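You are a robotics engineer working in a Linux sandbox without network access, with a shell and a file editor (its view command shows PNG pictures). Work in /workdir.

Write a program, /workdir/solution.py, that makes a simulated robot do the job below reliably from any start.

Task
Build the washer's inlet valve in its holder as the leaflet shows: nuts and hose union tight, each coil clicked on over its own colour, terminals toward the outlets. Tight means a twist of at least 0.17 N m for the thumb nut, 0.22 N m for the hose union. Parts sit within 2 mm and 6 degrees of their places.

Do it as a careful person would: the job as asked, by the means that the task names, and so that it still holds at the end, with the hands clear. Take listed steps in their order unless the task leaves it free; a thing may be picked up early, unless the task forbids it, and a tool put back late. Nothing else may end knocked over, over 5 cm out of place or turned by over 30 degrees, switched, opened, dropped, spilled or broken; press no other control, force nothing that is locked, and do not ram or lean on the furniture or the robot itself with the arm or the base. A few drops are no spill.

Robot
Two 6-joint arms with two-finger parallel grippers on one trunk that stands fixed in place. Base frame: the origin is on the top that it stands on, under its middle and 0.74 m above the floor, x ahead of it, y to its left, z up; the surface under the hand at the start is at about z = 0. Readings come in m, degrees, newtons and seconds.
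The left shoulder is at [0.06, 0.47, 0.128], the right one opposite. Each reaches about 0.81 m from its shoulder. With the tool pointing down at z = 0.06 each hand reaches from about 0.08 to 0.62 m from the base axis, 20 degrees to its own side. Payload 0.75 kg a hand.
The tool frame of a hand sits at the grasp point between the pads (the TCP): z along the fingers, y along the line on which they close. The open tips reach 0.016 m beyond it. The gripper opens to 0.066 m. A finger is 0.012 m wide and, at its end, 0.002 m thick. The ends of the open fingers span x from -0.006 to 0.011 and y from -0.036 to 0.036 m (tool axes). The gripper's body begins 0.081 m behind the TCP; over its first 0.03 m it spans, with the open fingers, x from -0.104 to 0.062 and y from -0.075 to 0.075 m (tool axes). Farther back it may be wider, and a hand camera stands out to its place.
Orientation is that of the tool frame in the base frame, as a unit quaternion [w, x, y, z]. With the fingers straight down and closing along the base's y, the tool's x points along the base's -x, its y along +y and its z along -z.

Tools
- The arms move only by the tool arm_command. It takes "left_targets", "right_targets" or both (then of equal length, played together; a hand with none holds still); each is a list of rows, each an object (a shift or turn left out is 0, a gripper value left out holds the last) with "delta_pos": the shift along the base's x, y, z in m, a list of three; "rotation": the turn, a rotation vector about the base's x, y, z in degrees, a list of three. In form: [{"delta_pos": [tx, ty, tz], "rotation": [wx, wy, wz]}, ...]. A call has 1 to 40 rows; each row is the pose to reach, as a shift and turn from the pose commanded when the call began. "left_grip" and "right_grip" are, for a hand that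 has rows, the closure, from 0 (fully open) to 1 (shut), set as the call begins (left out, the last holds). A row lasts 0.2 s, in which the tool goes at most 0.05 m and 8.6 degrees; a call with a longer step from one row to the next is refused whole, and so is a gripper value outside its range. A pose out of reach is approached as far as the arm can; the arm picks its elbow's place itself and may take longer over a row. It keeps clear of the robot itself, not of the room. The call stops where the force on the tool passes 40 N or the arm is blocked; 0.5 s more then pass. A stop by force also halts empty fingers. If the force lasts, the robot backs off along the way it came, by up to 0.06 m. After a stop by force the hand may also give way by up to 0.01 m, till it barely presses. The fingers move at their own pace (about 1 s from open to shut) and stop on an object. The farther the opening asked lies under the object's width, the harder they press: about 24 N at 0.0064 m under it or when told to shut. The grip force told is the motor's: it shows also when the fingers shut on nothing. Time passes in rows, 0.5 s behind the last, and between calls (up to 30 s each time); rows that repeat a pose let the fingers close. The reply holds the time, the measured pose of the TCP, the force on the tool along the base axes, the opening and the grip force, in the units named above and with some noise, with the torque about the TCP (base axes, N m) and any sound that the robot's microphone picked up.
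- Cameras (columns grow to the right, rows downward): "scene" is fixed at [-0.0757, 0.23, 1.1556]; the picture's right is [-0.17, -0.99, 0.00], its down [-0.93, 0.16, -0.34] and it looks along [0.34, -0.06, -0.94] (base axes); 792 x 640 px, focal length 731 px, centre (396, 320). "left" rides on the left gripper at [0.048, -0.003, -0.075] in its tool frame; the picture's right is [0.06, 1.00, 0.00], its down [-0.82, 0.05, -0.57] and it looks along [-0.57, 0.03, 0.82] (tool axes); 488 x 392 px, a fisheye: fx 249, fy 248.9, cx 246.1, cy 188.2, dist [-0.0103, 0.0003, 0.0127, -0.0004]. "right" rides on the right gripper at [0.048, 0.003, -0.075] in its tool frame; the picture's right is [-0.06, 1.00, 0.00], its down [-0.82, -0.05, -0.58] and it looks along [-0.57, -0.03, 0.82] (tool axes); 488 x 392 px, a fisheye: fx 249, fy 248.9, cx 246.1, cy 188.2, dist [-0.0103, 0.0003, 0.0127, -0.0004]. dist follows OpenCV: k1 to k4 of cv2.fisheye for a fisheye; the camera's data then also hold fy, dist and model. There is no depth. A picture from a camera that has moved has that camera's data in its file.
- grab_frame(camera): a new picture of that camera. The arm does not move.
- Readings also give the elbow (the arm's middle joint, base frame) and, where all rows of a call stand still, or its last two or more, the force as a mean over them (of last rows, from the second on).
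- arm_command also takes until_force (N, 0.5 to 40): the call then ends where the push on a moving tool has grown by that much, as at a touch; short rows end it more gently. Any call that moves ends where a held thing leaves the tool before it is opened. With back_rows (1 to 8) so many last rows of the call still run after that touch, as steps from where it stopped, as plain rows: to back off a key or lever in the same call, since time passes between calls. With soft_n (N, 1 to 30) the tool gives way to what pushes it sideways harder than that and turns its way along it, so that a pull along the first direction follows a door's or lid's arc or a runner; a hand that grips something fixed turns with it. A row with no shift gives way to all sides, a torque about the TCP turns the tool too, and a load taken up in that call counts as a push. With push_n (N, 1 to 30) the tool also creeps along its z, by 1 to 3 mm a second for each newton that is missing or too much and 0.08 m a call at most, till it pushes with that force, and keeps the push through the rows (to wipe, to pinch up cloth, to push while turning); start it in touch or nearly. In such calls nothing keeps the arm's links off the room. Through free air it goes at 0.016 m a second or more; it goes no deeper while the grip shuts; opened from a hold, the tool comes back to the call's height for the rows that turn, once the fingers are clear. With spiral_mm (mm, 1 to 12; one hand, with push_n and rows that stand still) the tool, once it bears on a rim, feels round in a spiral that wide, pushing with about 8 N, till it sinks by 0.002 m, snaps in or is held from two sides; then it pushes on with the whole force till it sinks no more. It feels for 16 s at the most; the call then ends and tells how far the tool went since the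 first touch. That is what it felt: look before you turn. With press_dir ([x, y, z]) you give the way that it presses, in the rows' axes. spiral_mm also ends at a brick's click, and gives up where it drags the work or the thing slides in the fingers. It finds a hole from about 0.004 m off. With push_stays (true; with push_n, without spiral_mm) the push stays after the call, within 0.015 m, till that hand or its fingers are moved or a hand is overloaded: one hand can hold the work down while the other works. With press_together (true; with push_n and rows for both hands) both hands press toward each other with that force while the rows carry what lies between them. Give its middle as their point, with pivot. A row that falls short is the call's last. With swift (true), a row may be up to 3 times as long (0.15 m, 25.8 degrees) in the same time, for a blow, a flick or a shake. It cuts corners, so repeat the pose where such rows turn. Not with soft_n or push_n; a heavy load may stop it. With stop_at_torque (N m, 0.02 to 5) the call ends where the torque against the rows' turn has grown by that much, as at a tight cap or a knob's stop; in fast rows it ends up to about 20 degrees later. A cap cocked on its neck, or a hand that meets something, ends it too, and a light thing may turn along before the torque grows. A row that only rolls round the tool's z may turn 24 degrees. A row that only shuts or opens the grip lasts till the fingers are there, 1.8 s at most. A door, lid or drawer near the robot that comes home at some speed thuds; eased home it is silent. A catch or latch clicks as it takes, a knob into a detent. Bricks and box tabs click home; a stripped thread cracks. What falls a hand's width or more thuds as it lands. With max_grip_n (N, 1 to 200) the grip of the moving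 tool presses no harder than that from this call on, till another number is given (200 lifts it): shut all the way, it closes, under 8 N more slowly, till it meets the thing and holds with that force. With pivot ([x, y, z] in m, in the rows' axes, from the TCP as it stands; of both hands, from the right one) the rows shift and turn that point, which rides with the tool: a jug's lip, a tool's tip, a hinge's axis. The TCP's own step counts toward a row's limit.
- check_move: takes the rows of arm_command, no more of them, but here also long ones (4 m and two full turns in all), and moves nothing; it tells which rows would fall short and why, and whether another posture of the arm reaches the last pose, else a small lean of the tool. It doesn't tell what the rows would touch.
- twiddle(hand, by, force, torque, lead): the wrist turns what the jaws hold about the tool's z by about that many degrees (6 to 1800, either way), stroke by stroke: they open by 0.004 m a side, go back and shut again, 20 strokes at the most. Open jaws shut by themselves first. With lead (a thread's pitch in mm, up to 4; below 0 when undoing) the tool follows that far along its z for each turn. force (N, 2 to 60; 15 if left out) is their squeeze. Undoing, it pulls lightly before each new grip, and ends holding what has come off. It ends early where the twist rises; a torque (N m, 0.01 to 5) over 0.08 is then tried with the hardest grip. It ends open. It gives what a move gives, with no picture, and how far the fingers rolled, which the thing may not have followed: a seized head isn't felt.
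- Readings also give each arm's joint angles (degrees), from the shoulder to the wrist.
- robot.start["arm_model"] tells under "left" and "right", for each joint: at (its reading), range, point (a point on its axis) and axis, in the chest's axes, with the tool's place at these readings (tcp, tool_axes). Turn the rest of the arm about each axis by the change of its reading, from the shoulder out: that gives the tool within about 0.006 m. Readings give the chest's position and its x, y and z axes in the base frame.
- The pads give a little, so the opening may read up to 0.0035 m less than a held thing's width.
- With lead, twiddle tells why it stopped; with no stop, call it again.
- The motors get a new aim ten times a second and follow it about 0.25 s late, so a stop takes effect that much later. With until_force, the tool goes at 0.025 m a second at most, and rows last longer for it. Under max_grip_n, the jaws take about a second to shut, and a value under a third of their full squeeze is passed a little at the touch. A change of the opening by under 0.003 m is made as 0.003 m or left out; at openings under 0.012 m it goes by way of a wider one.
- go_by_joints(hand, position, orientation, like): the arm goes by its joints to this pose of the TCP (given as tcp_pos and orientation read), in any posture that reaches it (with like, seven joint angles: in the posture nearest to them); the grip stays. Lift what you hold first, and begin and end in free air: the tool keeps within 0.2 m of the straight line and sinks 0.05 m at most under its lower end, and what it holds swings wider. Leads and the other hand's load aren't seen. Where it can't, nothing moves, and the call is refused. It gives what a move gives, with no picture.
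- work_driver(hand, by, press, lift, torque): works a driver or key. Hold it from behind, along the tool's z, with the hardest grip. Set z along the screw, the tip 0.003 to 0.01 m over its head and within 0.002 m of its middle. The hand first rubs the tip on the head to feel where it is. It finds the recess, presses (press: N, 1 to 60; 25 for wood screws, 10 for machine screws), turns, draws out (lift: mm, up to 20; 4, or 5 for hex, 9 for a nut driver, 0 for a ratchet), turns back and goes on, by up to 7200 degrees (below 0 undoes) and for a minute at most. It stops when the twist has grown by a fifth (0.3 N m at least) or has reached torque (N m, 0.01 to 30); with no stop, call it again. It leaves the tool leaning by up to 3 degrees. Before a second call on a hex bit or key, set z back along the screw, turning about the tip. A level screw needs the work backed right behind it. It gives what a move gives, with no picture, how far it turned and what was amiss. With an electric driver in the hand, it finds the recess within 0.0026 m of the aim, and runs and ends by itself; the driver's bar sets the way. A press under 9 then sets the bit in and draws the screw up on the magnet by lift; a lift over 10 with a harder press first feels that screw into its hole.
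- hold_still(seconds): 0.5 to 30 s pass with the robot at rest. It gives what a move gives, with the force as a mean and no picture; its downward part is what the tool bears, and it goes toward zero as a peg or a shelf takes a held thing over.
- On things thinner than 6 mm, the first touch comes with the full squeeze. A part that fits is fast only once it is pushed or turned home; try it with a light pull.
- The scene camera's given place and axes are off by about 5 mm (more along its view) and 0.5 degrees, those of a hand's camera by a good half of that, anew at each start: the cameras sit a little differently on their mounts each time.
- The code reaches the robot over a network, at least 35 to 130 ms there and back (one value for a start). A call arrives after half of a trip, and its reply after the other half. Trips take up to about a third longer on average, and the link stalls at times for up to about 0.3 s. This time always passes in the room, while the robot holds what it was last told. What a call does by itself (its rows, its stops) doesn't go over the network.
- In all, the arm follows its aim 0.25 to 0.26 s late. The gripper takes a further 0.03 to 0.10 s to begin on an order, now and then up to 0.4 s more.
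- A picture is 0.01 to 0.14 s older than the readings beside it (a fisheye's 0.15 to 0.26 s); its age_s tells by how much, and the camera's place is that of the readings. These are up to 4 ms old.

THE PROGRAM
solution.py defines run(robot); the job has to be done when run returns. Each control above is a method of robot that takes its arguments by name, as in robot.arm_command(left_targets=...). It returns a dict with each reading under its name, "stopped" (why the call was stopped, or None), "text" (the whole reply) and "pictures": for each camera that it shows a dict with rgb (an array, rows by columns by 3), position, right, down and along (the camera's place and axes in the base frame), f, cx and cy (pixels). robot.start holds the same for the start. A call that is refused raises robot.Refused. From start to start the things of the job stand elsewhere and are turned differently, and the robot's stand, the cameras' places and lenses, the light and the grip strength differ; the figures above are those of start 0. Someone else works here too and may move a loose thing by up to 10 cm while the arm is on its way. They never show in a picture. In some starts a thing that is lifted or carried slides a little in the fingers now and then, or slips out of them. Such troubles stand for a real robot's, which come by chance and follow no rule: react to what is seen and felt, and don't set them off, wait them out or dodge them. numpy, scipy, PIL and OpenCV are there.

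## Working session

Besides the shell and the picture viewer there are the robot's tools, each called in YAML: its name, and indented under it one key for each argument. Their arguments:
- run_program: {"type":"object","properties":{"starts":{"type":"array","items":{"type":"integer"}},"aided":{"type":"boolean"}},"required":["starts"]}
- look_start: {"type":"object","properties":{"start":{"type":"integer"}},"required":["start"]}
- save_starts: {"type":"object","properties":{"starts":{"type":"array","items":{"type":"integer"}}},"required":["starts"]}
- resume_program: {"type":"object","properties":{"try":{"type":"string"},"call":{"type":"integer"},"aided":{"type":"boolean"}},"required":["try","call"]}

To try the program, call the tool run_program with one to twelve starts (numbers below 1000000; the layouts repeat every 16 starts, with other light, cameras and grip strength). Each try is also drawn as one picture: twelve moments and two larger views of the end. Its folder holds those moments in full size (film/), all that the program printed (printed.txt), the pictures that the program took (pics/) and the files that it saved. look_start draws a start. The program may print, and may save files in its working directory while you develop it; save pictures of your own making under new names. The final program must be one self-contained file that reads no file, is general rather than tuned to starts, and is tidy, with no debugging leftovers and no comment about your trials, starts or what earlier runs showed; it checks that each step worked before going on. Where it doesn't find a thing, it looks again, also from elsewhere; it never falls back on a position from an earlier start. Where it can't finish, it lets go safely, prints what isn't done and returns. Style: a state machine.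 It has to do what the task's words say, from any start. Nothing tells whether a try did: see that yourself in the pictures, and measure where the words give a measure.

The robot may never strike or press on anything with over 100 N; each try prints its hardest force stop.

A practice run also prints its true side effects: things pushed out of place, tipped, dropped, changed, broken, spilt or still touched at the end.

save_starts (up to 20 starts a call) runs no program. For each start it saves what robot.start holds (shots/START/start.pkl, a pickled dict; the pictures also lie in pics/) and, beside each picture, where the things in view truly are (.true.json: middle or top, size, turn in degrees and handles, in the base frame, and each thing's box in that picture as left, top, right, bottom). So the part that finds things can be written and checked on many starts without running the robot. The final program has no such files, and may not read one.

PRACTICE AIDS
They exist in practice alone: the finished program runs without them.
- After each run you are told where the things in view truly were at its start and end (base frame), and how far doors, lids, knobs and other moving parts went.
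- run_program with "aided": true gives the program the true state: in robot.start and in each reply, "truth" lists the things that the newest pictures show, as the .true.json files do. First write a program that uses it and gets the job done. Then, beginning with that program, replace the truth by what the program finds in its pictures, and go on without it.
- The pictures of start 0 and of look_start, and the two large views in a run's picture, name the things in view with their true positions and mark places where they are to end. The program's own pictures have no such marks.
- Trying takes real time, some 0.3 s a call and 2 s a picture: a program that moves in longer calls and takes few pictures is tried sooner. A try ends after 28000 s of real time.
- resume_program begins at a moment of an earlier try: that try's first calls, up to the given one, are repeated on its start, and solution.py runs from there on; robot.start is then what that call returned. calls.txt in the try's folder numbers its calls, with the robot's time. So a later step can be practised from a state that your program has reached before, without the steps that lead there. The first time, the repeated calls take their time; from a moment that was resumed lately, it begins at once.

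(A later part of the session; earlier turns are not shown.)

```bash
cd /workdir && cat src/d_arm.py src/e_calib.py
```

```text
# ---------------------------------------------------------------- arms

class Trouble(Exception):
    """A step did not work out."""


POINTING_DOWN = np.diag([-1.0, 1.0, -1.0])


def hand_axes(yaw, pitch=0.0):
    """Fingers down with the camera looking along the heading yaw; pitch swings the tips that way."""
    return turn(yaw * EZ) @ turn(-pitch * EY) @ POINTING_DOWN


def heading_and_lean(axes):
    swing = np.cross(-EZ, axes[:, 2])
    lean = swing / np.sinc(np.arccos(np.clip(-axes[2, 2], -1, 1)) / np.pi)
    return Pose(R=turn(-lean) @ axes @ POINTING_DOWN).yaw, lean


class Chain:
    """The kinematics of an arm's six moving joints."""

    def __init__(self, model, chest):
        self.used = [i for i, (low, high) in enumerate(model["range"]) if high > low]
        self.start = np.radians(model["at"])[self.used]
        self.limits = np.radians(model["range"])[self.used]
        self.points = chest(np.array(model["point"])[self.used])
        self.axes = unit(np.array(model["axis"], float)[self.used]) @ chest.R.T
        self.tool = chest @ Pose(model["tcp"], squared_up(np.array(model["tool_axes"]).T))
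        self.screw = np.sign(self.axes[5] @ self.tool.R[:, 2])      # the way in which the last joint drives a screw in
        self.points[5], self.axes[5] = self.tool.p, self.screw * self.tool.R[:, 2]

    def corrected(self, offsets, shift, lean):
        """The same arm with its joints reading low by offsets, and its foot shifted and leaning."""
        shoulder = Pose(self.points[1])
        foot = shoulder.moved(shift, lean) @ shoulder.inverse
        other = copy.copy(self)
        other.start, other.points = self.start - offsets, foot(self.points)
        other.axes, other.tool = self.axes @ foot.R.T, foot @ self.tool
        return other

    def links(self, joints):
        moved, points, axes = Pose(), [], []
        for point, axis, angle in zip(self.points, self.axes, joints - self.start):
            points.append(moved(point))
            axes.append(moved.R @ axis)
            rotation = turn(axis * angle)
            moved = moved @ Pose(point - rotation @ point, rotation)
        return moved @ self.tool, np.array(points), np.array(axes)

    def pose(self, joints):
        return self.links(joints)[0]

    def jacobian(self, joints, held=Pose()):
        tool, points, axes = self.links(joints)
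        pose = tool @ held
        return pose, np.vstack([np.cross(axes, pose.p - points).T, axes.T])

    def solve(self, goal, joints):
        """The joint angles near these that give a pose, or None."""
        for _ in range(25):
            pose, jacobian = self.jacobian(joints)
            way = pose.way_to(goal)
            if np.abs(way).max() < 1e-6:
                return joints
            step = np.linalg.solve(jacobian.T @ jacobian + 1e-7 * np.eye(6), jacobian.T @ way)
            joints = joints + step * min(1, 0.3 / np.abs(step).max())
        return None


class Arm:
    """One arm. Poses are true ones: the joints' offsets and friction are allowed for here."""

    BAND = np.array([0.22, 0.62, 0.36, 0.28, 0.33, 0.28]) * DEG     # lead at which friction lets a joint go
    SAG = np.array([[0, 1.85, 1.2, 2, 2, 0], [0, 1, 0, 0, 0, 0]]) * DEG     # per metre of the hand's and elbow's lever
    LEVERS = np.array([0.65, 0.65, 0.5, 0.2, 0.2, 0])       # the farthest that the TCP gets from each axis
    WIDEST = 0.066
    GIRTH = 0.088       # how near the hand may come to the axis of its own shoulder
    ELBOW = np.array([20, 165]) * DEG
    WRIST_BEND = 10 * DEG       # the least: a straight wrist cannot follow every turn

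    def __init__(self, robot, side):
        start = robot.start
        self.robot, self.side = robot, side
        chest = Pose(start["chest position"], np.array(start["chest axes"]).T)
        self.chain = self.told = Chain(start["arm_model"][side], chest)
        self.shoulder = self.told.points[1]
        self.wrist = self.told.tool.inverse(self.told.points[4]) * EZ       # in the tool's frame
        straight = np.r_[self.told.start[:2], self.ELBOW[0], self.told.start[3:]]
        self.stretch = np.linalg.norm(self.told.pose(straight)(self.wrist) - self.shoulder)
        self.clicked = False
        self.read(start)
        self.mount = self.told_mount = self.pose.inverse @ camera_pose(start["pictures"][side])
        self.resync()
        self.commanded.R = POINTING_DOWN

    def read(self, reply):
        """Takes the joint angles that agree best with all of the readings."""
        joints = np.radians(reply[self.side + "_joint angles"])[self.chain.used]
        w, x, y, z = reply[self.side + "_orientation"]
        told = Pose(reply[self.side + "_tcp_pos"], Rotation.from_quat([x, y, z, w]).as_matrix())
        pose, jacobian = self.told.jacobian(joints)
        weights = np.repeat([1 / (0.06 * MM), 1 / (0.06 * DEG)], 3)
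        system = np.vstack([jacobian * weights[:, None], np.eye(6) / (0.035 * DEG)])
        self.joints = joints + np.linalg.lstsq(system, np.r_[pose.way_to(told) * weights, np.zeros(6)], rcond=None)[0]
        self.opening, self.squeeze, self.force, self.torque = (
            reply[self.side + name] for name in ("_opening", "_grasp_force", "_wrist_force", "_torque"))
        self.clicked |= bool(re.search("heard:.*(snap|click)", reply["text"]))
        self.reply = reply

    def resync(self):
        """Takes the commanded pose to be the one that holds the arm where it is."""
        self.extra = np.zeros(6)            # what the joints need hereabouts besides their sag
        self.note_aim(self.resting(self.joints))

    def note_aim(self, aim):
        self.aim, self.commanded = aim, self.told.pose(aim)

    def resting(self, joints):
        """The aim at which the arm rests at these readings, with no load on its friction."""
        tool, points, axes = self.told.links(joints)
        hand, elbow = ((np.cross(weight - points, EZ) * axes).sum(1) for weight in (tool(-0.1 * EZ), points[2]))
        return joints + hand * self.SAG[0] + elbow * self.SAG[1] + np.clip(self.extra, -1.6 * DEG, 1.6 * DEG)

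    @property
    def pose(self):
        return self.chain.pose(self.joints)

    def azimuth(self, point):
        return np.arctan2(point[1] - self.shoulder[1], point[0] - self.shoulder[0])

    def radius(self, point):
        return np.hypot(*(point[:2] - self.shoulder[:2]))

    def view(self):
        """A picture of the hand's camera, taken once the arm has come to rest."""
        self.wait()
        return View(self.robot.grab_frame(camera=self.side)["pictures"][self.side], self)

    def side_view(self):
        """A picture with the hand rolled by about a quarter turn."""
        angle = self.chain.screw * self.aim[5]
        aims = self.rolled(angle - np.copysign(80 * DEG, angle), 20 * DEG)
        self.send(aims[:max(self.clear_rows(aims), 0)])
        return self.view()

    def grip(self, opening):
        """Brings the fingers to an opening, or onto what lies between them."""
        self.send([self.aim] * 2, opening)

    def relax(self, opening=None):
        """Stops pushing, and only then opens."""
        self.send(list(np.linspace(self.aim, self.resting(self.joints), 4)[1:]))
        if opening:
            self.grip(opening)

    def wait(self, seconds=0.5):
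        self.read(self.robot.hold_still(seconds=seconds))

    def rows(self, aims):
        ways = [self.commanded.way_to(self.told.pose(aim)) for aim in aims]
        return [{"delta_pos": way[:3].tolist(), "rotation": np.degrees(way[3:]).tolist()} for way in ways]

    def send(self, aims, opening=None, **options):
        """Plays these joint aims as rows; tells whether they ran to their end."""
        for first in range(0, len(aims), 40):
            batch = aims[first:first + 40]
            options[self.side + "_targets"] = self.rows(batch)
            if opening is not None:
                options[self.side + "_grip"] = float(np.clip(1 - opening / self.WIDEST, 0, 1))
            self.read(self.robot.arm_command(**options))
            self.note_aim(batch[-1])
            if self.reply["stopped"] or "out of reach" in self.reply["text"]:
                self.resync()
                if "left the tool" in str(self.reply["stopped"]):
                    raise Trouble("it slipped out of the fingers")
                return False
        return True

    def polar(self, pose):
        heading, lean = heading_and_lean(pose.R)
        azimuth = self.azimuth(pose.p)
        return np.r_[self.radius(pose.p), azimuth, pose.p[2], wrapped(heading - azimuth), turn(-azimuth * EZ) @ lean]

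    def unpolar(self, values):
        radius, azimuth, z, heading = values[:4]
        swing = turn(azimuth * EZ)
        place = np.r_[(self.shoulder + radius * swing[:, 0])[:2], z]
        return Pose(place, swing @ turn(values[4:]) @ hand_axes(heading))

    def plan(self, goals, pace):
        """Joint readings, one a row, on a way through these poses."""
        path = [self.joints]
        for goal in goals:
            path += self.arc(path[-1], goal, pace) or self.swing(path[-1], goal, pace)
            path += path[-1:] * (goal is not goals[-1])     # a pause keeps the arm from cutting the corner
        return np.array(path[1:])

    def arc(self, joints, goal, pace):
        """The way round the shoulder to a pose, or None where the arm cannot follow it."""
        a, b, path = self.polar(self.chain.pose(joints)), self.polar(goal), []
        length = np.linalg.norm([b[0] - a[0], max(a[0], b[0]) * (b[1] - a[1]), b[2] - a[2]])
        angle = abs(b[1] - a[1] + b[3] - a[3]) + np.linalg.norm(b[4:] - a[4:]) + 0.5 * abs(b[1] - a[1])
        count = int(max(length / pace, angle / (6.5 * DEG))) + 1
        for share in np.arange(1, count + 1) / count:
            before, joints = joints, self.chain.solve(self.unpolar(a + share * (b - a)), joints)
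            if joints is None or not self.allows(joints, DEG) or np.abs(joints - before).max() > 20 * DEG:
                return None
            path.append(joints)
        return path

    def swing(self, joints, goal, pace):
        """The way to a pose with each joint turning evenly."""
        end = self.posture(goal, DEG)
        if end is None:
            raise Trouble("a pose is out of the %s arm's reach" % self.side)
        say("SWING", np.degrees(joints).round().tolist(), np.degrees(end).round().tolist())  # DEV
        change = np.abs(end - joints)
        count = int(max(change @ self.LEVERS / pace, change.sum() / (6.5 * DEG))) + 1
        return list(np.linspace(joints, end, count + 1)[1:])

    def posture(self, pose, margin=6 * DEG):
        """The joint readings at a pose, or None where it is out of reach."""
        joints = self.chain.start
        if np.linalg.norm(pose(self.wrist) - self.shoulder) > self.stretch:
            return None
        a, b = self.polar(self.chain.pose(joints)), self.polar(pose)
        for share in (0.5, 1):
            joints = self.chain.solve(self.unpolar(a + share * (b - a)), joints)
            if joints is None:
                return None
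        return joints if self.allows(joints, margin) else None

    def way_up(self, pose, height):
        """Poses from this one up to a height: straight up as far as the arm reaches, then toward an easier posture."""
        if pose.p[2] > height:
            return []
        place, way = self.polar(pose), []
        for z in np.linspace(place[2], height, 7)[1:]:
            below, place = place, np.r_[place[:2], z, place[3:]]
            for step in range(30):
                pose = self.unpolar(place)
                if self.posture(pose, 3 * DEG) is not None:
                    break
                place[0] += 3 * MM * np.sign(0.38 - self.radius(pose(self.wrist)))
                place[3:] *= 1 if 3 * MM * step < z - below[2] else 0.97
            if place[0] != below[0] and not way:
                way.append(below)
        return [self.unpolar(values) for values in way + [place]]

    def allows(self, joints, margin):
        low, high = self.chain.limits.T.copy()
        (low[2], high[2]), low[4] = self.ELBOW, self.WRIST_BEND
        return bool(((joints > low + margin) & (joints < high - margin)).all())

    def clear_rows(self, aims):
        """Asks the robot how many of these aims the arm can follow without meeting the robot itself."""
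        answer = self.robot.check_move(**{self.side + "_targets": self.rows(aims)})
        short = re.search(r"fall short: rows? (\d+)", answer["text"])
        return int(short[1]) - 2 if short else len(aims)

    def move(self, *goals, pace=0.035, opening=None, free=True):
        """Goes through these poses. free tells that nothing is touched, so that the arm can learn from its miss."""
        if not goals:
            return
        path = self.plan(goals, pace)
        before = path[-2] if len(path) > 1 else self.joints
        path = np.vstack([path[:-1], before + np.outer([0.6, 0.88, 1], path[-1] - before)])
        recent = path - np.vstack([np.tile(self.joints, (4, 1)), path])[:len(path)]
        way = np.clip(recent / (0.15 * DEG), -1, 1)
        self.extra *= np.exp(-np.linalg.norm((path[-1] - self.joints)[:5]) / (25 * DEG))
        aims = [self.resting(joints) + lead for joints, lead in zip(path, way * self.BAND)]
        if not self.send(aims + [aims[-1], self.resting(path[-1])], opening):
            raise Trouble("the %s arm was stopped: %s" % (self.side, self.reply["stopped"] or "out of reach"))
        if free:
            short = (path[-1] - self.joints) * (np.abs(way[-1]) > 0.9)
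            self.extra += 0.6 * short
            self.note_aim(self.aim - 0.2 * short)

    def rolled(self, to, pace):
        """Aims that turn the last joint alone to an angle, which counts the way that drives a screw in."""
        goal = np.r_[self.aim[:5], self.chain.screw * to]
        return list(np.linspace(self.aim, goal, int(abs(goal[5] - self.aim[5]) / pace) + 2)[1:])

    def roll_range(self):
        """The angles between which the open hand can roll where it is."""
        self.send(self.rolled(0, 22 * DEG))
        ends = []
        for end in (-160 * DEG, 160 * DEG):
            aims = [self.aim] + self.rolled(end, 10 * DEG)
            ends.append(self.chain.screw * aims[max(self.clear_rows(aims[1:]), 0)][5])
        return ends

    def twist(self, to, pace, torque):
        """Rolls toward an angle; tells whether it met that torque on the way."""
        if self.send(self.rolled(to, pace), stop_at_torque=torque):
            return False
        if "torque" not in str(self.reply["stopped"]):
            raise Trouble("the %s hand was stopped: %s" % (self.side, self.reply["stopped"]))
        return True

    def nudge(self, change):
        """Shifts some joints by a little, while friction keeps the others where they are."""
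        before, way = self.joints, np.sign(change)
        rest = self.resting(before + change)
        self.send([rest + way * self.BAND / 2] * 2 + [rest])
        short = way * (before + change - self.joints)
        stuck = way * (self.joints - before) < 0.025 * DEG
        self.extra += way * np.where(stuck, np.maximum(0.5 * short, 0) + 0.07 * DEG, 0.5 * short)

    def dip(self, depth):
        """Lowers the hand by the shoulder alone, so that the other joints keep their places; it presses but lightly."""
        goal = self.joints - depth / self.chain.jacobian(self.joints)[1][2, 1] * np.eye(6)[1]
        way = np.sign(goal - self.joints)
        for more in (0.1 * DEG, 0.55 * DEG):
            short = way @ (goal - self.joints)
            if short > 0.2 * DEG:
                peak = self.resting(goal) + way * (self.BAND + more)
                self.send([peak - way * short * share for share in (0.6, 0.3, 0, 0)] + [peak - way * self.BAND])

    def height_over(self, goal, held=Pose()):
        return (self.pose @ held).p[2] - goal.p[2]

    def lower(self, goal, held=Pose()):
        """Feeds the frame held down toward a goal till it is there or bears on something; tells how far above it it is."""
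        while self.height_over(goal, held) > -0.5 * MM:
            before = self.height_over(goal, held)
            self.move(goal.raised(max(before - 7 * MM, -2 * MM)) @ held.inverse, pace=0.004, free=False)
            if before - self.height_over(goal, held) < 2 * MM:
                self.dip(3 * MM)
                if before - self.height_over(goal, held) < 2 * MM:
                    break
        say("down", goal.way_to(self.pose @ held), self.force)  # DEV
        return self.height_over(goal, held)

    def bear_down(self, depth):
        """Aims the shoulder so far past its friction that the hand presses lightly, and follows down by that depth."""
        change = -depth / self.chain.jacobian(self.joints)[1][2, 1]
        shoulder = self.resting(self.joints)[1] + change + np.sign(change) * self.BAND[1]
        self.send([np.r_[self.aim[0], shoulder, self.aim[2:]]])

    def push(self, force):
        """Presses the tool down where it is, harder and harder, till something clicks or it bears that force."""
        pose = self.pose
        for lead in np.arange(4 * MM, 2 * MM * force, 3 * MM):
            joints = self.chain.solve(pose.raised(-lead), self.joints)
            if self.clicked or self.force[2] > force or joints is None or not self.send([self.resting(joints)] * 2):
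                break
        self.relax()

    def settle(self, goal, held=Pose(), side=0.6 * MM, height=1.0 * MM, yaw=1.0 * DEG, above=0.0):
        """Nudges till the frame held (in the tool's) lies about that near the goal, or else that far above it, on the
        arc along which the shoulder alone will lower it there."""
        scale = np.diag(1 / np.array([side, side, height, 0.9 * DEG, 0.9 * DEG, yaw]))
        for attempt in range(18):
            pose, jacobian = self.chain.jacobian(self.joints, held)
            arc = jacobian[:, 1] / jacobian[2, 1] * (above > 0)
            scale[:2, 2] = -arc[:2] / side
            error = scale @ (pose.way_to(goal) + above * arc)
            self.tries = attempt  # DEV
            if max(np.hypot(*error[:2]), abs(error[2]), np.hypot(*error[3:5]), abs(error[5])) < 1 + attempt / 20:
                break
            self.nudge(fewest_joints(scale @ jacobian, error))


def fewest_joints(jacobian, error):
    """A small joint change that brings a scaled error well under one, moving as few joints as it can."""
    def best(chosen):
        part = jacobian[:, chosen]
        change = np.zeros(6)
        change[chosen] = np.linalg.solve(part.T @ part + np.eye(len(chosen)) / (2 * DEG) ** 2, part.T @ error)
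        return np.linalg.norm(error - jacobian @ change), change

    chosen = list(range(6))
    while len(chosen) > 1:
        fewer = min(([j for j in chosen if j != drop] for drop in chosen), key=lambda rest: best(rest)[0])
        if best(fewer)[0] > 0.75:
            break
        chosen = fewer
    return best(chosen)[1]


# ---------------------------------------------------------------- calibration on the table's texture

CELL = 0.7 * MM
PATCH = 20


def table_colour(views):
    """The table fills most of the views, so its colour is their usual one."""
    return np.median(np.vstack([view.image[::4, ::4][view.clear[::4, ::4] > 0] for view in views]), 0)


def table_mask(colours, arm):
    """1 for the colours that this arm's camera gives the bare table, in light or shade."""
    red, green, blue = np.moveaxis(np.log((colours + 3) / arm.table_colour), -1, 0)
    tint = np.log(arm.table_colour[2] / arm.table_colour[0])
    bare = (blue - red > -0.55 * tint) & (blue - red < 0.6) & (blue - green < 0.35) & (blue - green > -0.15) & (blue > -0.8)
    return bare.astype(np.float32)


class TableMap:
    """The table's fine texture in a view, as seen from straight above on a grid that all views share."""

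    SIZE = 640

    def __init__(self, view):
        middle = view.pose.p + 0.3 * view.pose.p[2] * view.pose.R[:, 2]
        self.corner = np.round(middle[:2] / CELL).astype(int) - self.SIZE // 2
        x, y = np.meshgrid(*(CELL * (self.corner[:, None] + np.arange(self.SIZE))), indexing="ij")
        points = np.stack([x, y, 0 * x], -1)
        pixels = view.pixels(points)
        bare = cv2.erode(table_mask(view.image, view.arm), np.ones((7, 7))) * view.clear
        sharp = ((points - view.pose.p) ** 2).sum(2) < 0.45 * view.pose.p[2]
        valid = ((sample(bare, pixels) > 0.99) & sharp).astype(np.float32)
        shade = sample(np.log(view.image.sum(2) + 1), pixels) * valid
        fine, coarse = (cv2.GaussianBlur(shade, (0, 0), s) / (cv2.GaussianBlur(valid, (0, 0), s) + 1e-6)
                        for s in (1.2, 5))
        self.texture = (fine - coarse) * valid
        self.cover = cv2.blur(valid, (2 * PATCH + 1,) * 2) > 0.97

    def covers(self, cell, margin):
        i, j = cell - self.corner
        return min(i, j) >= margin and max(i, j) < self.SIZE - margin and self.cover[i, j]

    def patch(self, cell, half):
        i, j = cell - self.corner
        return self.texture[i - half:i + half + 1, j - half:j + half + 1]


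def peak_offset(before, at, after):
    return 0.5 * (before - after) / np.minimum(before - 2 * at + after, -1e-9)


def match_table(views, search):
    """Pairs of views, and their pairs of rays, that show the same spot of the table."""
    maps, pairs, rays = [TableMap(view) for view in views], [], []
    low, high = np.min([m.corner for m in maps], 0), np.max([m.corner for m in maps], 0) + TableMap.SIZE
    for cell in np.stack(np.meshgrid(*map(np.arange, low, high, (30, 30))), -1).reshape(-1, 2):
        seen = [k for k, m in enumerate(maps) if m.covers(cell, PATCH + search)]
        if len(seen) < 2:
            continue
        spot = np.r_[cell * CELL, 0]
        a = min(seen, key=lambda k: np.linalg.norm(views[k].pose.p - spot))
        for b in seen:
            if b == a:
                continue
            score = cv2.matchTemplate(maps[b].patch(cell, PATCH + search), maps[a].patch(cell, PATCH),
                                      cv2.TM_CCOEFF_NORMED)
            i, j = np.unravel_index(score.argmax(), score.shape)
            if score[i, j] > 0.55 and 0 < min(i, j) and max(i, j) < 2 * search:
                shift = [i + peak_offset(*score[i - 1:i + 2, j]), j + peak_offset(*score[i, j - 1:j + 2]), search]
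                pairs.append((a, b))
                rays.append((views[a].pose.inverse(spot), views[b].pose.inverse(spot + (np.array(shift) - search) * CELL)))
    return np.array(pairs), unit(np.array(rays).reshape(-1, 2, 3))


def match_equations(poses, pairs, rays, scale):
    """Normal equations for small moves of the cameras that bring matched rays together, and the misses in pixels."""
    places, axes = np.array([pose.p for pose in poses]), np.array([pose.R for pose in poses])

    def misses(moves):
        p = [places[pairs[:, k]] + moves[6 * k:6 * k + 3] for k in (0, 1)]
        R = [(turn(moves[6 * k + 3:6 * k + 6]) @ axes)[pairs[:, k]] for k in (0, 1)]
        ray = np.einsum("nij,nj->ni", R[0], rays[:, 0])
        spots = p[0] - ray * (p[0][:, 2:] / ray[:, 2:])
        return 250 * (unit(np.einsum("nji,nj->ni", R[1], spots - p[1])) - rays[:, 1])

    miss = misses(np.zeros(12))
    slopes = np.stack([(misses(1e-6 * e) - miss) / 1e-6 for e in np.eye(12)], -1)
    jacobian = np.zeros((len(pairs), 3, len(poses), 6))
    for k in (0, 1):
        jacobian[np.arange(len(pairs)), :, pairs[:, k]] = slopes[..., 6 * k:6 * k + 6]
    jacobian, size = jacobian.reshape(miss.size, -1), np.linalg.norm(miss, axis=1)
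    weighted = jacobian.T / np.repeat(0.3 ** 2 * (1 + (size / scale) ** 2), 3)
    return weighted @ jacobian, weighted @ miss.ravel(), size


ARM_ERRORS = np.r_[[2 * DEG] * 6, [2 * MM] * 3, [0.3 * DEG] * 2, [3 * MM] * 3, [0.3 * DEG] * 3]
READING_ERRORS = np.repeat([0.15 * MM, 0.05 * DEG], 3)


def with_errors(arm, errors):
    """The chain and the camera's mount under errors of the joints, of the foot and of the mount."""
    chain = arm.told.corrected(errors[:6], errors[6:9], np.r_[errors[9:11], 0])
    return chain, arm.told_mount.moved(errors[11:14], errors[14:])


def calibrate(arms, views):
    """Corrects the arms' chains and mounts so that all views agree; returns each arm's count of good matches."""
    for arm in arms:
        arm.table_colour = table_colour([view for view in views if view.arm is arm])
    count = len(ARM_ERRORS)
    owner = np.array([arms.index(view.arm) for view in views])
    spread = np.r_[np.tile(ARM_ERRORS, len(arms)), np.tile(READING_ERRORS, len(views))]
    values = np.zeros(len(spread))
    errors, wobble = values[:count * len(arms)].reshape(-1, count), values[count * len(arms):].reshape(-1, 6)

    def cameras(change):
        settings = [with_errors(arm, own + change) for arm, own in zip(arms, errors)]
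        return [settings[k][0].pose(view.joints) @ settings[k][1] for view, k in zip(views, owner)]

    for search, noise in ((48, 1.5), (10, 0.7), (4, 0.4)):
        pairs, rays = match_table(views, search)
        if len(pairs) < 30:
            return [0] * len(arms)
        poses = cameras(0)
        effect = np.zeros((len(views), 6, len(arms), count))
        for column, change in enumerate(1e-6 * np.eye(count)):
            effect[np.arange(len(views)), :, owner, column] = [a.way_to(b) / 1e-6 for a, b in zip(poses, cameras(change))]
        effect = np.hstack([effect.reshape(wobble.size, -1), np.eye(wobble.size)])
        for scale in np.geomspace(search / 2, noise, 10):
            poses = [pose.moved(way[:3], way[3:]) for pose, way in zip(cameras(0), wobble)]
            normal, pull, size = match_equations(poses, pairs, rays, scale)
            values -= np.linalg.solve(effect.T @ normal @ effect + np.diag(spread ** -2),
                                      effect.T @ pull + values / spread ** 2)
        for arm, own in zip(arms, errors):
            arm.chain, arm.mount = with_errors(arm, own)
        for view in views:
            view.place()
    calibrate.info = errors, wobble, size  # DEV
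    return [int(((size < 1) & (owner[pairs] == k).all(1)).sum()) for k in range(len(arms))]
```

```bash
cd /workdir && cat src/f_kinds.py src/g_see.py
```

```text
# ---------------------------------------------------------------- the things of the job

class Kind:
    """A kind of thing: its shape, spots (mm) that show its colour, and the turns (degrees) by which it may fall over."""

    def __init__(self, name, shape, spots, period=0, step=1.5, falls=()):
        self.name, self.shape, self.spots = name, shape, np.array(spots, float) * MM
        self.period = period * DEG          # the turn after which it looks the same; 0 if round
        self.step, self.scale = step * MM, np.ones(3)
        self.corners = np.vstack([piece.corners for piece in shape])
        self.core = np.vstack([piece.core for piece in shape])      # points within its walls
        self.radius, self.height = np.hypot(*self.corners[:, :2].T).max(), self.corners[:, 2].max()
        self.stances = [Pose()] + [self.grounded(self.centred(turn(fall * DEG))) for fall in falls]

    def centred(self, axes, place=np.zeros(3)):
        """Its pose when it is turned so and has its middle at that place."""
        return Pose(place - axes[:, 2] * self.height / 2, axes)

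    def flipped(self, pose):
        """That pose with top and bottom changing places."""
        return pose @ Pose(self.height * EZ, turn(np.pi * EY))

    def grounded(self, pose):
        """That pose, brought up or down till it touches the table."""
        return pose.raised(-pose(self.corners)[:, 2].min())

    def squashed(self, share):
        """The same kind, pressed together along its y to this share of its width."""
        other = copy.copy(self)
        other.scale = np.array([1, share, 1])
        return other

    def edges(self, eye):
        """Points on the edges that it shows to the eye, and the edges' directions there."""
        eye = eye / self.scale
        points, ways = joined(piece.edges(eye, self.step) for piece in self.shape)
        shown = ~hidden(self.shape, eye, points)
        return points[shown] * self.scale, unit(ways[shown] * self.scale)

    def alike(self, pose):
        """The poses in which it looks as in this one."""
        return [pose @ upright(0, 0, 0, yaw) for yaw in np.arange(0, 359 * DEG, self.period or 15 * DEG)]


def spots_round(radius, z):
    return [(radius * np.cos(a), radius * np.sin(a), z) for a in np.arange(8) * np.pi / 4]


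BORES = (-40, 0, 40)
STUDS = (-80, 80)
INLET = 62
FLANGE = 15.3       # the top of the strainer's, on which the seal lies

HOLDER = Kind("holder", [Box((-118, 118), (-73, 73), (0, 11.8)), Box((-20, 20), (-71, -61), (11.8, 22))]
              + [Ring(3, 12, x, y) for x in (-100, 100) for y in (-60, 60)]
              + [Box((s * 97.7, s * 108), (-45, 15), (11.8, 24.8), rims=(1,)) for s in (-1, 1)]
              + [Box((s * 64, s * 94.7), (-15 + t * 21.5, -15 + t * 30), (11.8, 24.8), rims=(1,))
                 for s in (-1, 1) for t in (-1, 1)],
              [(x, y, 12) for x in (-40, 0, 40) for y in (-30, 0, 30, 55)], 360, 4)
BODY = Kind("body", [Box((-94, 94), (-18, 18), (0, 23.8), 2), Box((-16, 16), (18, 77.7), (0, 17), 2),
                     Rod(13, (17, 45.1), 0, INLET, rims=(1,)), Ring(9.3, 45.1, 0, INLET)]
            + [piece for x in BORES for piece in (
                Ring(12.1, 23.8, x), Rod(6.6, (-25.5, -18), x, 8.5, rims=(0,), along_y=True),
                Rod(5.6, (-40, -25.5), x, 8.5, rims=(0,), along_y=True))]
            + [piece for x in STUDS for piece in (
                Box((x - 12, x + 12), (-12, 12), (23.8, 27.8), rims=(1,)), Rod(3, (27.8, 47.3), x, rims=(1,)))],
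            [(x, y, 24) for x in (-60, -20, 20, 60) for y in (-12, 12)], 360, 2.5)
DIAPHRAGM = Kind("diaphragm", [Rod(11.5, (0, 3)), Rod(6, (3, 15.7), rims=(1,)), Ring(4, 15.7)],
                 spots_round(9.5, 3), falls=(113 * EY, 180 * EY))
RACK = Kind("rack", [Box((-85, 85), (-20, 20), (0, 14))], [(x, 13, 14) for x in (-45, 0, 45)], 180, 4)
STAND = Kind("stand", [Box((s * 54, s * 66), (-24.5, 24.5), (0, 14)) for s in (-1, 1)], [], 180, 4)
PLUNGER = Kind("plunger", [Rod(3.5, (0.6, 29.4)), Ring(2.8, 0), Ring(2.8, 30)], [(0, 0, 30)], step=0.6, falls=(90 * EY,))
TUBE = Kind("guide tube", [Rod(11.5, (0, 4.5), rims=(0,)), Rod(15, (4.5, 8.4)), Rod(8.65, (8.4, 41), rims=(1,))],
            spots_round(4, 42), falls=(101 * EY, 180 * EY))
PLATE = Kind("clamp plate", [Box((-92.5, 92.5), (-16, 16), (0, 3.8), 5)] + [Ring(10.2, 3.8, x) for x in BORES]
             + [Ring(4.2, 3.8, x) for x in STUDS], [(x, y, 4) for x in (-60, -20, 20, 60) for y in (-9, 9)], 180, 2.5)
NUT = Kind("thumb nut", [Rod(6.9, (0, 3.4), rims=(0,)), Rod(10.9, (3.4, 13.8)), Ring(3, 13.8), Ring(3.6, 0)],
           spots_round(7, 14), falls=(90 * EY, 180 * EY))
STRAINER = Kind("strainer", [Rod(8.6, (0, 13), rims=(0,)), Rod(12, (13, FLANGE)), Rod(6, (FLANGE, 27), rims=(1,)),
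                             Ring(3.6, 27)], spots_round(9.5, FLANGE), falls=(75 * EY, 117 * EY, 180 * EY))
SEAL = Kind("seal", [Rod(11, (0, 0.9), rims=(), sides=False), Rod(11.9, (0.9, 4.8)), Ring(6.9, 4.8)], spots_round(9.5, 5))
UNION = Kind("hose union", [Rod(17.5, (0, 19)), Rod(8.5, (19, 42.3), rims=(1,)), Ring(6.6, 42.3), Ring(13.5, 0)],
             spots_round(14, 19), falls=(90 * EY, 111 * EY, 180 * EY))
COIL = Kind("coil", [Box((-15.1, 15.1), (-15.1, 15.1), (0, 26.1), 4), Ring(9.1, 26.1), Ring(9.1, 0),
                     Box((-8.9, 8.9), (-22.8, -15), (4, 17.8))]
            + [Box((s * 1.7, s * 7), (-19.5, -18.6), (17.8, 25), rims=(1,)) for s in (-1, 1)],
            spots_round(12, 26), 360, falls=(90 * EY, -90 * EY, 180 * EY, 90 * EX, -90 * EX))


class Thing:
    def __init__(self, kind, pose, support=1.0):
        self.kind, self.pose, self.support = kind, pose, support

    def hides(self, eye, points):
        inward = self.pose.inverse
        return hidden(self.kind.shape, inward(eye), inward(points))

    def distance(self, points):
        points = self.pose.inverse(points)
        return np.min([piece.distance(points) for piece in self.kind.shape], 0)

    def gap(self, points):
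        """As distance, but the points in its holes count as just clear of it."""
        distance, inside = self.distance(points), self.pose.inverse(points)
        for ring in self.kind.shape:
            if isinstance(ring, Ring):
                distance[(np.hypot(*(inside - ring.centre)[:, :2].T) < ring.radius + 1 * MM) & (distance < 0)] = 0
        return distance

    def neighbours(self, things):
        return [other for other in things if other is not self
                and np.linalg.norm(other.pose.p - self.pose.p) < other.kind.radius + self.kind.radius + 0.05]

    @property
    def top(self):
        return self.pose(self.kind.corners)[:, 2].max()

    @property
    def bottom(self):
        return self.pose(self.kind.corners)[:, 2].min()

    @property
    def middle(self):
        return self.pose(self.kind.height / 2 * EZ)

    @property
    def fallen(self):
        return self.pose.tilt > 30 * DEG


# ---------------------------------------------------------------- finding things by their edges

def in_sight(view, points, blockers=()):
    """The points' pixels, and which of them nothing is known to hide."""
    pixels = view.pixels(points)
    shown = sample(view.clear, pixels[None])[0] > 0.99
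    for thing in blockers:
        shown &= ~thing.hides(view.pose.p, points)
    return pixels, shown


def nearest_edges(view, pixels, normals, reach):
    """How many pixels along each normal the likeliest edge lies, and how sure an edge it is (0 to 1)."""
    steps = np.arange(-reach - 1.5, reach + 1.51, 0.5)
    lines = pixels[:, None] + steps[:, None] * normals[:, None]
    along = normals[:, None, ::-1] * (1, -1)
    profile = sum(sample(view.image, lines + k * along, cv2.INTER_CUBIC) for k in (-1, 0, 1)) / 3
    slope = np.linalg.norm(profile[:, 2:] - profile[:, :-2], axis=2)
    before, at, after = slope[:, :-2], slope[:, 1:-1], slope[:, 2:]
    merit = np.sqrt(at) * (at >= before) * (at > after) * np.exp(-0.85 * (steps[2:-2] / reach) ** 2)
    best = np.arange(len(pixels)), merit.argmax(1)
    contrast = at[best] * (merit[best] > 0) / (profile[:, 2:-2].mean(2)[best] + 60)
    offsets = steps[2:-2][best[1]] + 0.5 * np.clip(peak_offset(before[best], at[best], after[best]), -1, 1)
    return offsets, np.clip(contrast / 0.14, 0, 1) ** 2


FLAT = np.array([10 * MM, 10 * MM, 0.2 * MM, 0.1 * DEG, 0.1 * DEG, 10 * DEG])
LOOSE = np.repeat([5 * MM, 10 * DEG], 3)


def fit(kind, pose, views, spread=FLAT, reaches=(4, 3, 2, 1.5, 1.5), blockers=(), axes=np.eye(3)):
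    """The thing near this pose whose edges lie best on those in the views; spread (along axes) holds it back."""
    both = np.kron(np.eye(2), axes)
    stiffness, guess, support = both @ np.diag(spread ** -2.0) @ both.T, pose, 0.0
    if not kind.period:
        stiffness[3:, 3:] += np.outer(pose.R[:, 2], pose.R[:, 2]) / (0.1 * DEG) ** 2
    for reach in reaches:
        normal, pull, found, sought = stiffness.copy(), stiffness @ pose.way_to(guess), 0.0, 0
        for view in views:
            points, ways = kind.edges(pose.inverse(view.pose.p))
            points, ways = pose(points), ways @ pose.R.T
            pixels, shown = in_sight(view, points, blockers)
            if shown.sum() < 6:
                continue
            points, ways, pixels = points[shown], ways[shown], pixels[shown]
            slopes = np.stack([view.pixels(points + 1e-5 * axis) - pixels for axis in np.eye(3)], 1) / 1e-5
            along = np.einsum("nk,nkc->nc", ways, slopes)
            normals = unit(along[:, ::-1] * (1, -1) + 1e-9)
            offsets, sure = nearest_edges(view, pixels, normals, reach)
            shift = np.einsum("nkc,nc->nk", slopes, normals)
            jacobian = np.hstack([shift, np.cross(points - pose.p, shift)])
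            share = np.minimum(np.linalg.norm(along, axis=1) * kind.step / 3, 1)
            weights = share * sure / (1 + (offsets / (0.3 * reach + 0.2)) ** 2) ** 2
            normal += jacobian.T @ (jacobian * weights[:, None])
            pull += jacobian.T @ (weights * offsets)
            found, sought = found + (share * sure * np.exp(-offsets ** 2)).sum(), sought + share.sum()
        way = np.linalg.solve(normal, pull)
        pose, support = pose.moved(way[:3], way[3:]), found / (sought + 5)
    return Thing(kind, pose, support)


def best_fit(kind, poses, views, spread=FLAT, **options):
    """The best of the fits that begin at each of these poses."""
    return max((fit(kind, pose, views, spread, **options) for pose in poses), key=lambda thing: thing.support)


def fit_around(kind, pose, views, blockers):
    """The best fit within some millimetres of a pose."""
    shifts = np.linspace(-5 * MM, 5 * MM, 9 if kind.radius < 5 * MM else 5)
    rough = [fit(kind, pose.moved((x, y, 0)), views, reaches=(2 if len(shifts) > 5 else 3, 2), blockers=blockers)
             for x, y in product(shifts, repeat=2)]
    likeliest = [thing.pose for thing in sorted(rough, key=lambda thing: -thing.support)[:3]]
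    return best_fit(kind, likeliest, views, reaches=(2, 1.5, 1.5), blockers=blockers)


def blind_to(things, view):
    """The same view with the edges of these things left out."""
    blind = copy.copy(view)
    blind.clear = view.clear.copy()
    for thing in things:
        points, ways = thing.kind.edges(thing.pose.inverse(view.pose.p))
        ends = np.stack([view.pixels(thing.pose(points + s * thing.kind.step * ways)) for s in (-0.6, 0.6)], 1)
        shown = in_sight(view, thing.pose(points), thing.neighbours(things))[1]
        cv2.polylines(blind.clear, ends[shown].round().astype(np.int32), False, 0, 2)
    return blind


def colours_at(view, points, blockers):
    """The colours of those points that are in sight."""
    pixels, shown = in_sight(view, points, blockers)
    return sample(view.image, pixels[None])[0][shown]


def colour_of(thing, views, spots=None, blockers=()):
    """The usual colour at a thing's spots (all over it, if it is fallen), in shares of the table's."""
    points = thing.pose(np.array(spots) * MM if spots else thing.kind.core if thing.fallen else thing.kind.spots)
    colours = np.vstack([colours_at(view, points, blockers) / view.arm.table_colour for view in views])
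    return np.median(colours, 0) if len(colours) else np.ones(3)


class EdgeMaps:
    """Level edges on which the views agree, as maps of a part of the table, one for each height asked for."""

    CELL, LAYER = 1.25 * MM, 4 * MM
    NEAR = 0.24         # how far from a camera's foot its picture is used

    def __init__(self, views, low, high):
        self.views, self.low, self.high, self.maps = views, low, high, {}
        self.size = np.ceil((high - low) / self.CELL).astype(int)

    def at(self, height):
        """Edges as complex numbers whose angle is twice that of their normals."""
        level = round(height / MM)
        if level not in self.maps:
            total, weight = np.zeros(self.size, np.complex64), np.full(self.size, 1e-3, np.float32)
            for view in self.views:
                middle = (view.pose.p[:2] + 0.05 * view.pose.R[:2, 2] - self.low) / self.CELL
                first, last = (np.clip(middle + s * self.NEAR / self.CELL, 0, self.size).astype(int) for s in (-1, 1))
                if (last - first).min() < 8:
                    continue
                x, y = np.meshgrid(*(self.low[k] + self.CELL * np.arange(first[k], last[k]) for k in (0, 1)), indexing="ij")
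                points = np.stack([x, y, 0 * x + level * MM], -1)
                pixels = view.pixels(points)
                shade = np.log(sample(view.image, pixels) + 25)
                gx, gy = (cv2.Sobel(shade, -1, k, 1 - k, scale=1 / 8) for k in (0, 1))
                edges = ((gx + 1j * gy) ** 2).sum(2) / ((gx * gx + gy * gy).sum(2) + 0.07 ** 2)
                drop, squared = view.pose.p[2] - level * MM, ((points - view.pose.p) ** 2).sum(2)
                trust = sample(view.clear, pixels) * (0.15 * drop / np.maximum(squared, 0.15 * drop)) ** 2
                window = np.s_[first[0]:last[0], first[1]:last[1]]
                total[window] += trust * edges
                weight[window] += trust
            self.maps[level] = total / (weight + 0.05)
        return self.maps[level]

    def candidates(self, kind, stance, count):
        """The likeliest poses of a kind of thing that rests as in this one, each with its score."""
        pooled = 2 if kind.radius > 50 * MM else 1
        cell = pooled * self.CELL
        points, ways = kind.edges(stance.inverse(EZ))
        points, ways = stance(points), ways @ stance.R.T
        reach = np.hypot(*points[:, :2].T).max()
        half, levels, layers = int(reach / cell) + 2, np.round(points[:, 2] / self.LAYER), []
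        for level in np.unique(levels):
            chosen = (levels == level) & (np.abs(ways[:, 2]) < 0.6)
            if chosen.sum() > 2:
                edges = self.at(points[chosen, 2].mean())
                parts = [cv2.blur(part.copy(), (2 * pooled - 1,) * 2)[::pooled, ::pooled].copy() for part in (edges.real, edges.imag)]
                layers.append((points[chosen, :2] @ (1, 1j), ways[chosen, :2] @ (1j, -1), parts))
        best, best_yaw = np.zeros((2,) + layers[0][2][0].shape, np.float32)
        period = 2 * np.pi if np.sin(stance.tilt) > 0.1 else kind.period
        for yaw in np.arange(0, period or 1e-9, min(2 * cell / reach, 10 * DEG)):
            score = 0
            for places, normals, parts in layers:
                places, pattern = places * np.exp(1j * yaw) / cell, np.zeros((2 * half + 1,) * 2, np.complex64)
                cells = tuple(np.round(part).astype(int) + half for part in (places.real, places.imag))
                np.add.at(pattern, cells, (normals * np.exp(1j * yaw)) ** 2)
                score += sum(cv2.filter2D(edges, -1, part.copy(), borderType=cv2.BORDER_CONSTANT)
                             for edges, part in zip(parts, (pattern.real, pattern.imag)))
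            best_yaw[score > best] = yaw
            best = np.maximum(best, score)
        found, total = [], sum(len(layer[0]) for layer in layers)
        for _ in range(count):
            i, j = np.unravel_index(best.argmax(), best.shape)
            found.append((best[i, j] / total, upright(*(self.low + cell * np.array([i, j])), 0, best_yaw[i, j]) @ stance))
            cv2.circle(best, (int(j), int(i)), int(12 * MM / cell), -1, -1)
        return found


def best_views(kind, pose, views, count=6):
    """The views that show a thing there largest and most fully."""
    def merit(view):
        return in_sight(view, pose(kind.corners))[1].mean() ** 2 / np.linalg.norm(view.pose.p - pose.p) ** 2

    return sorted(views, key=merit, reverse=True)[:count]
```

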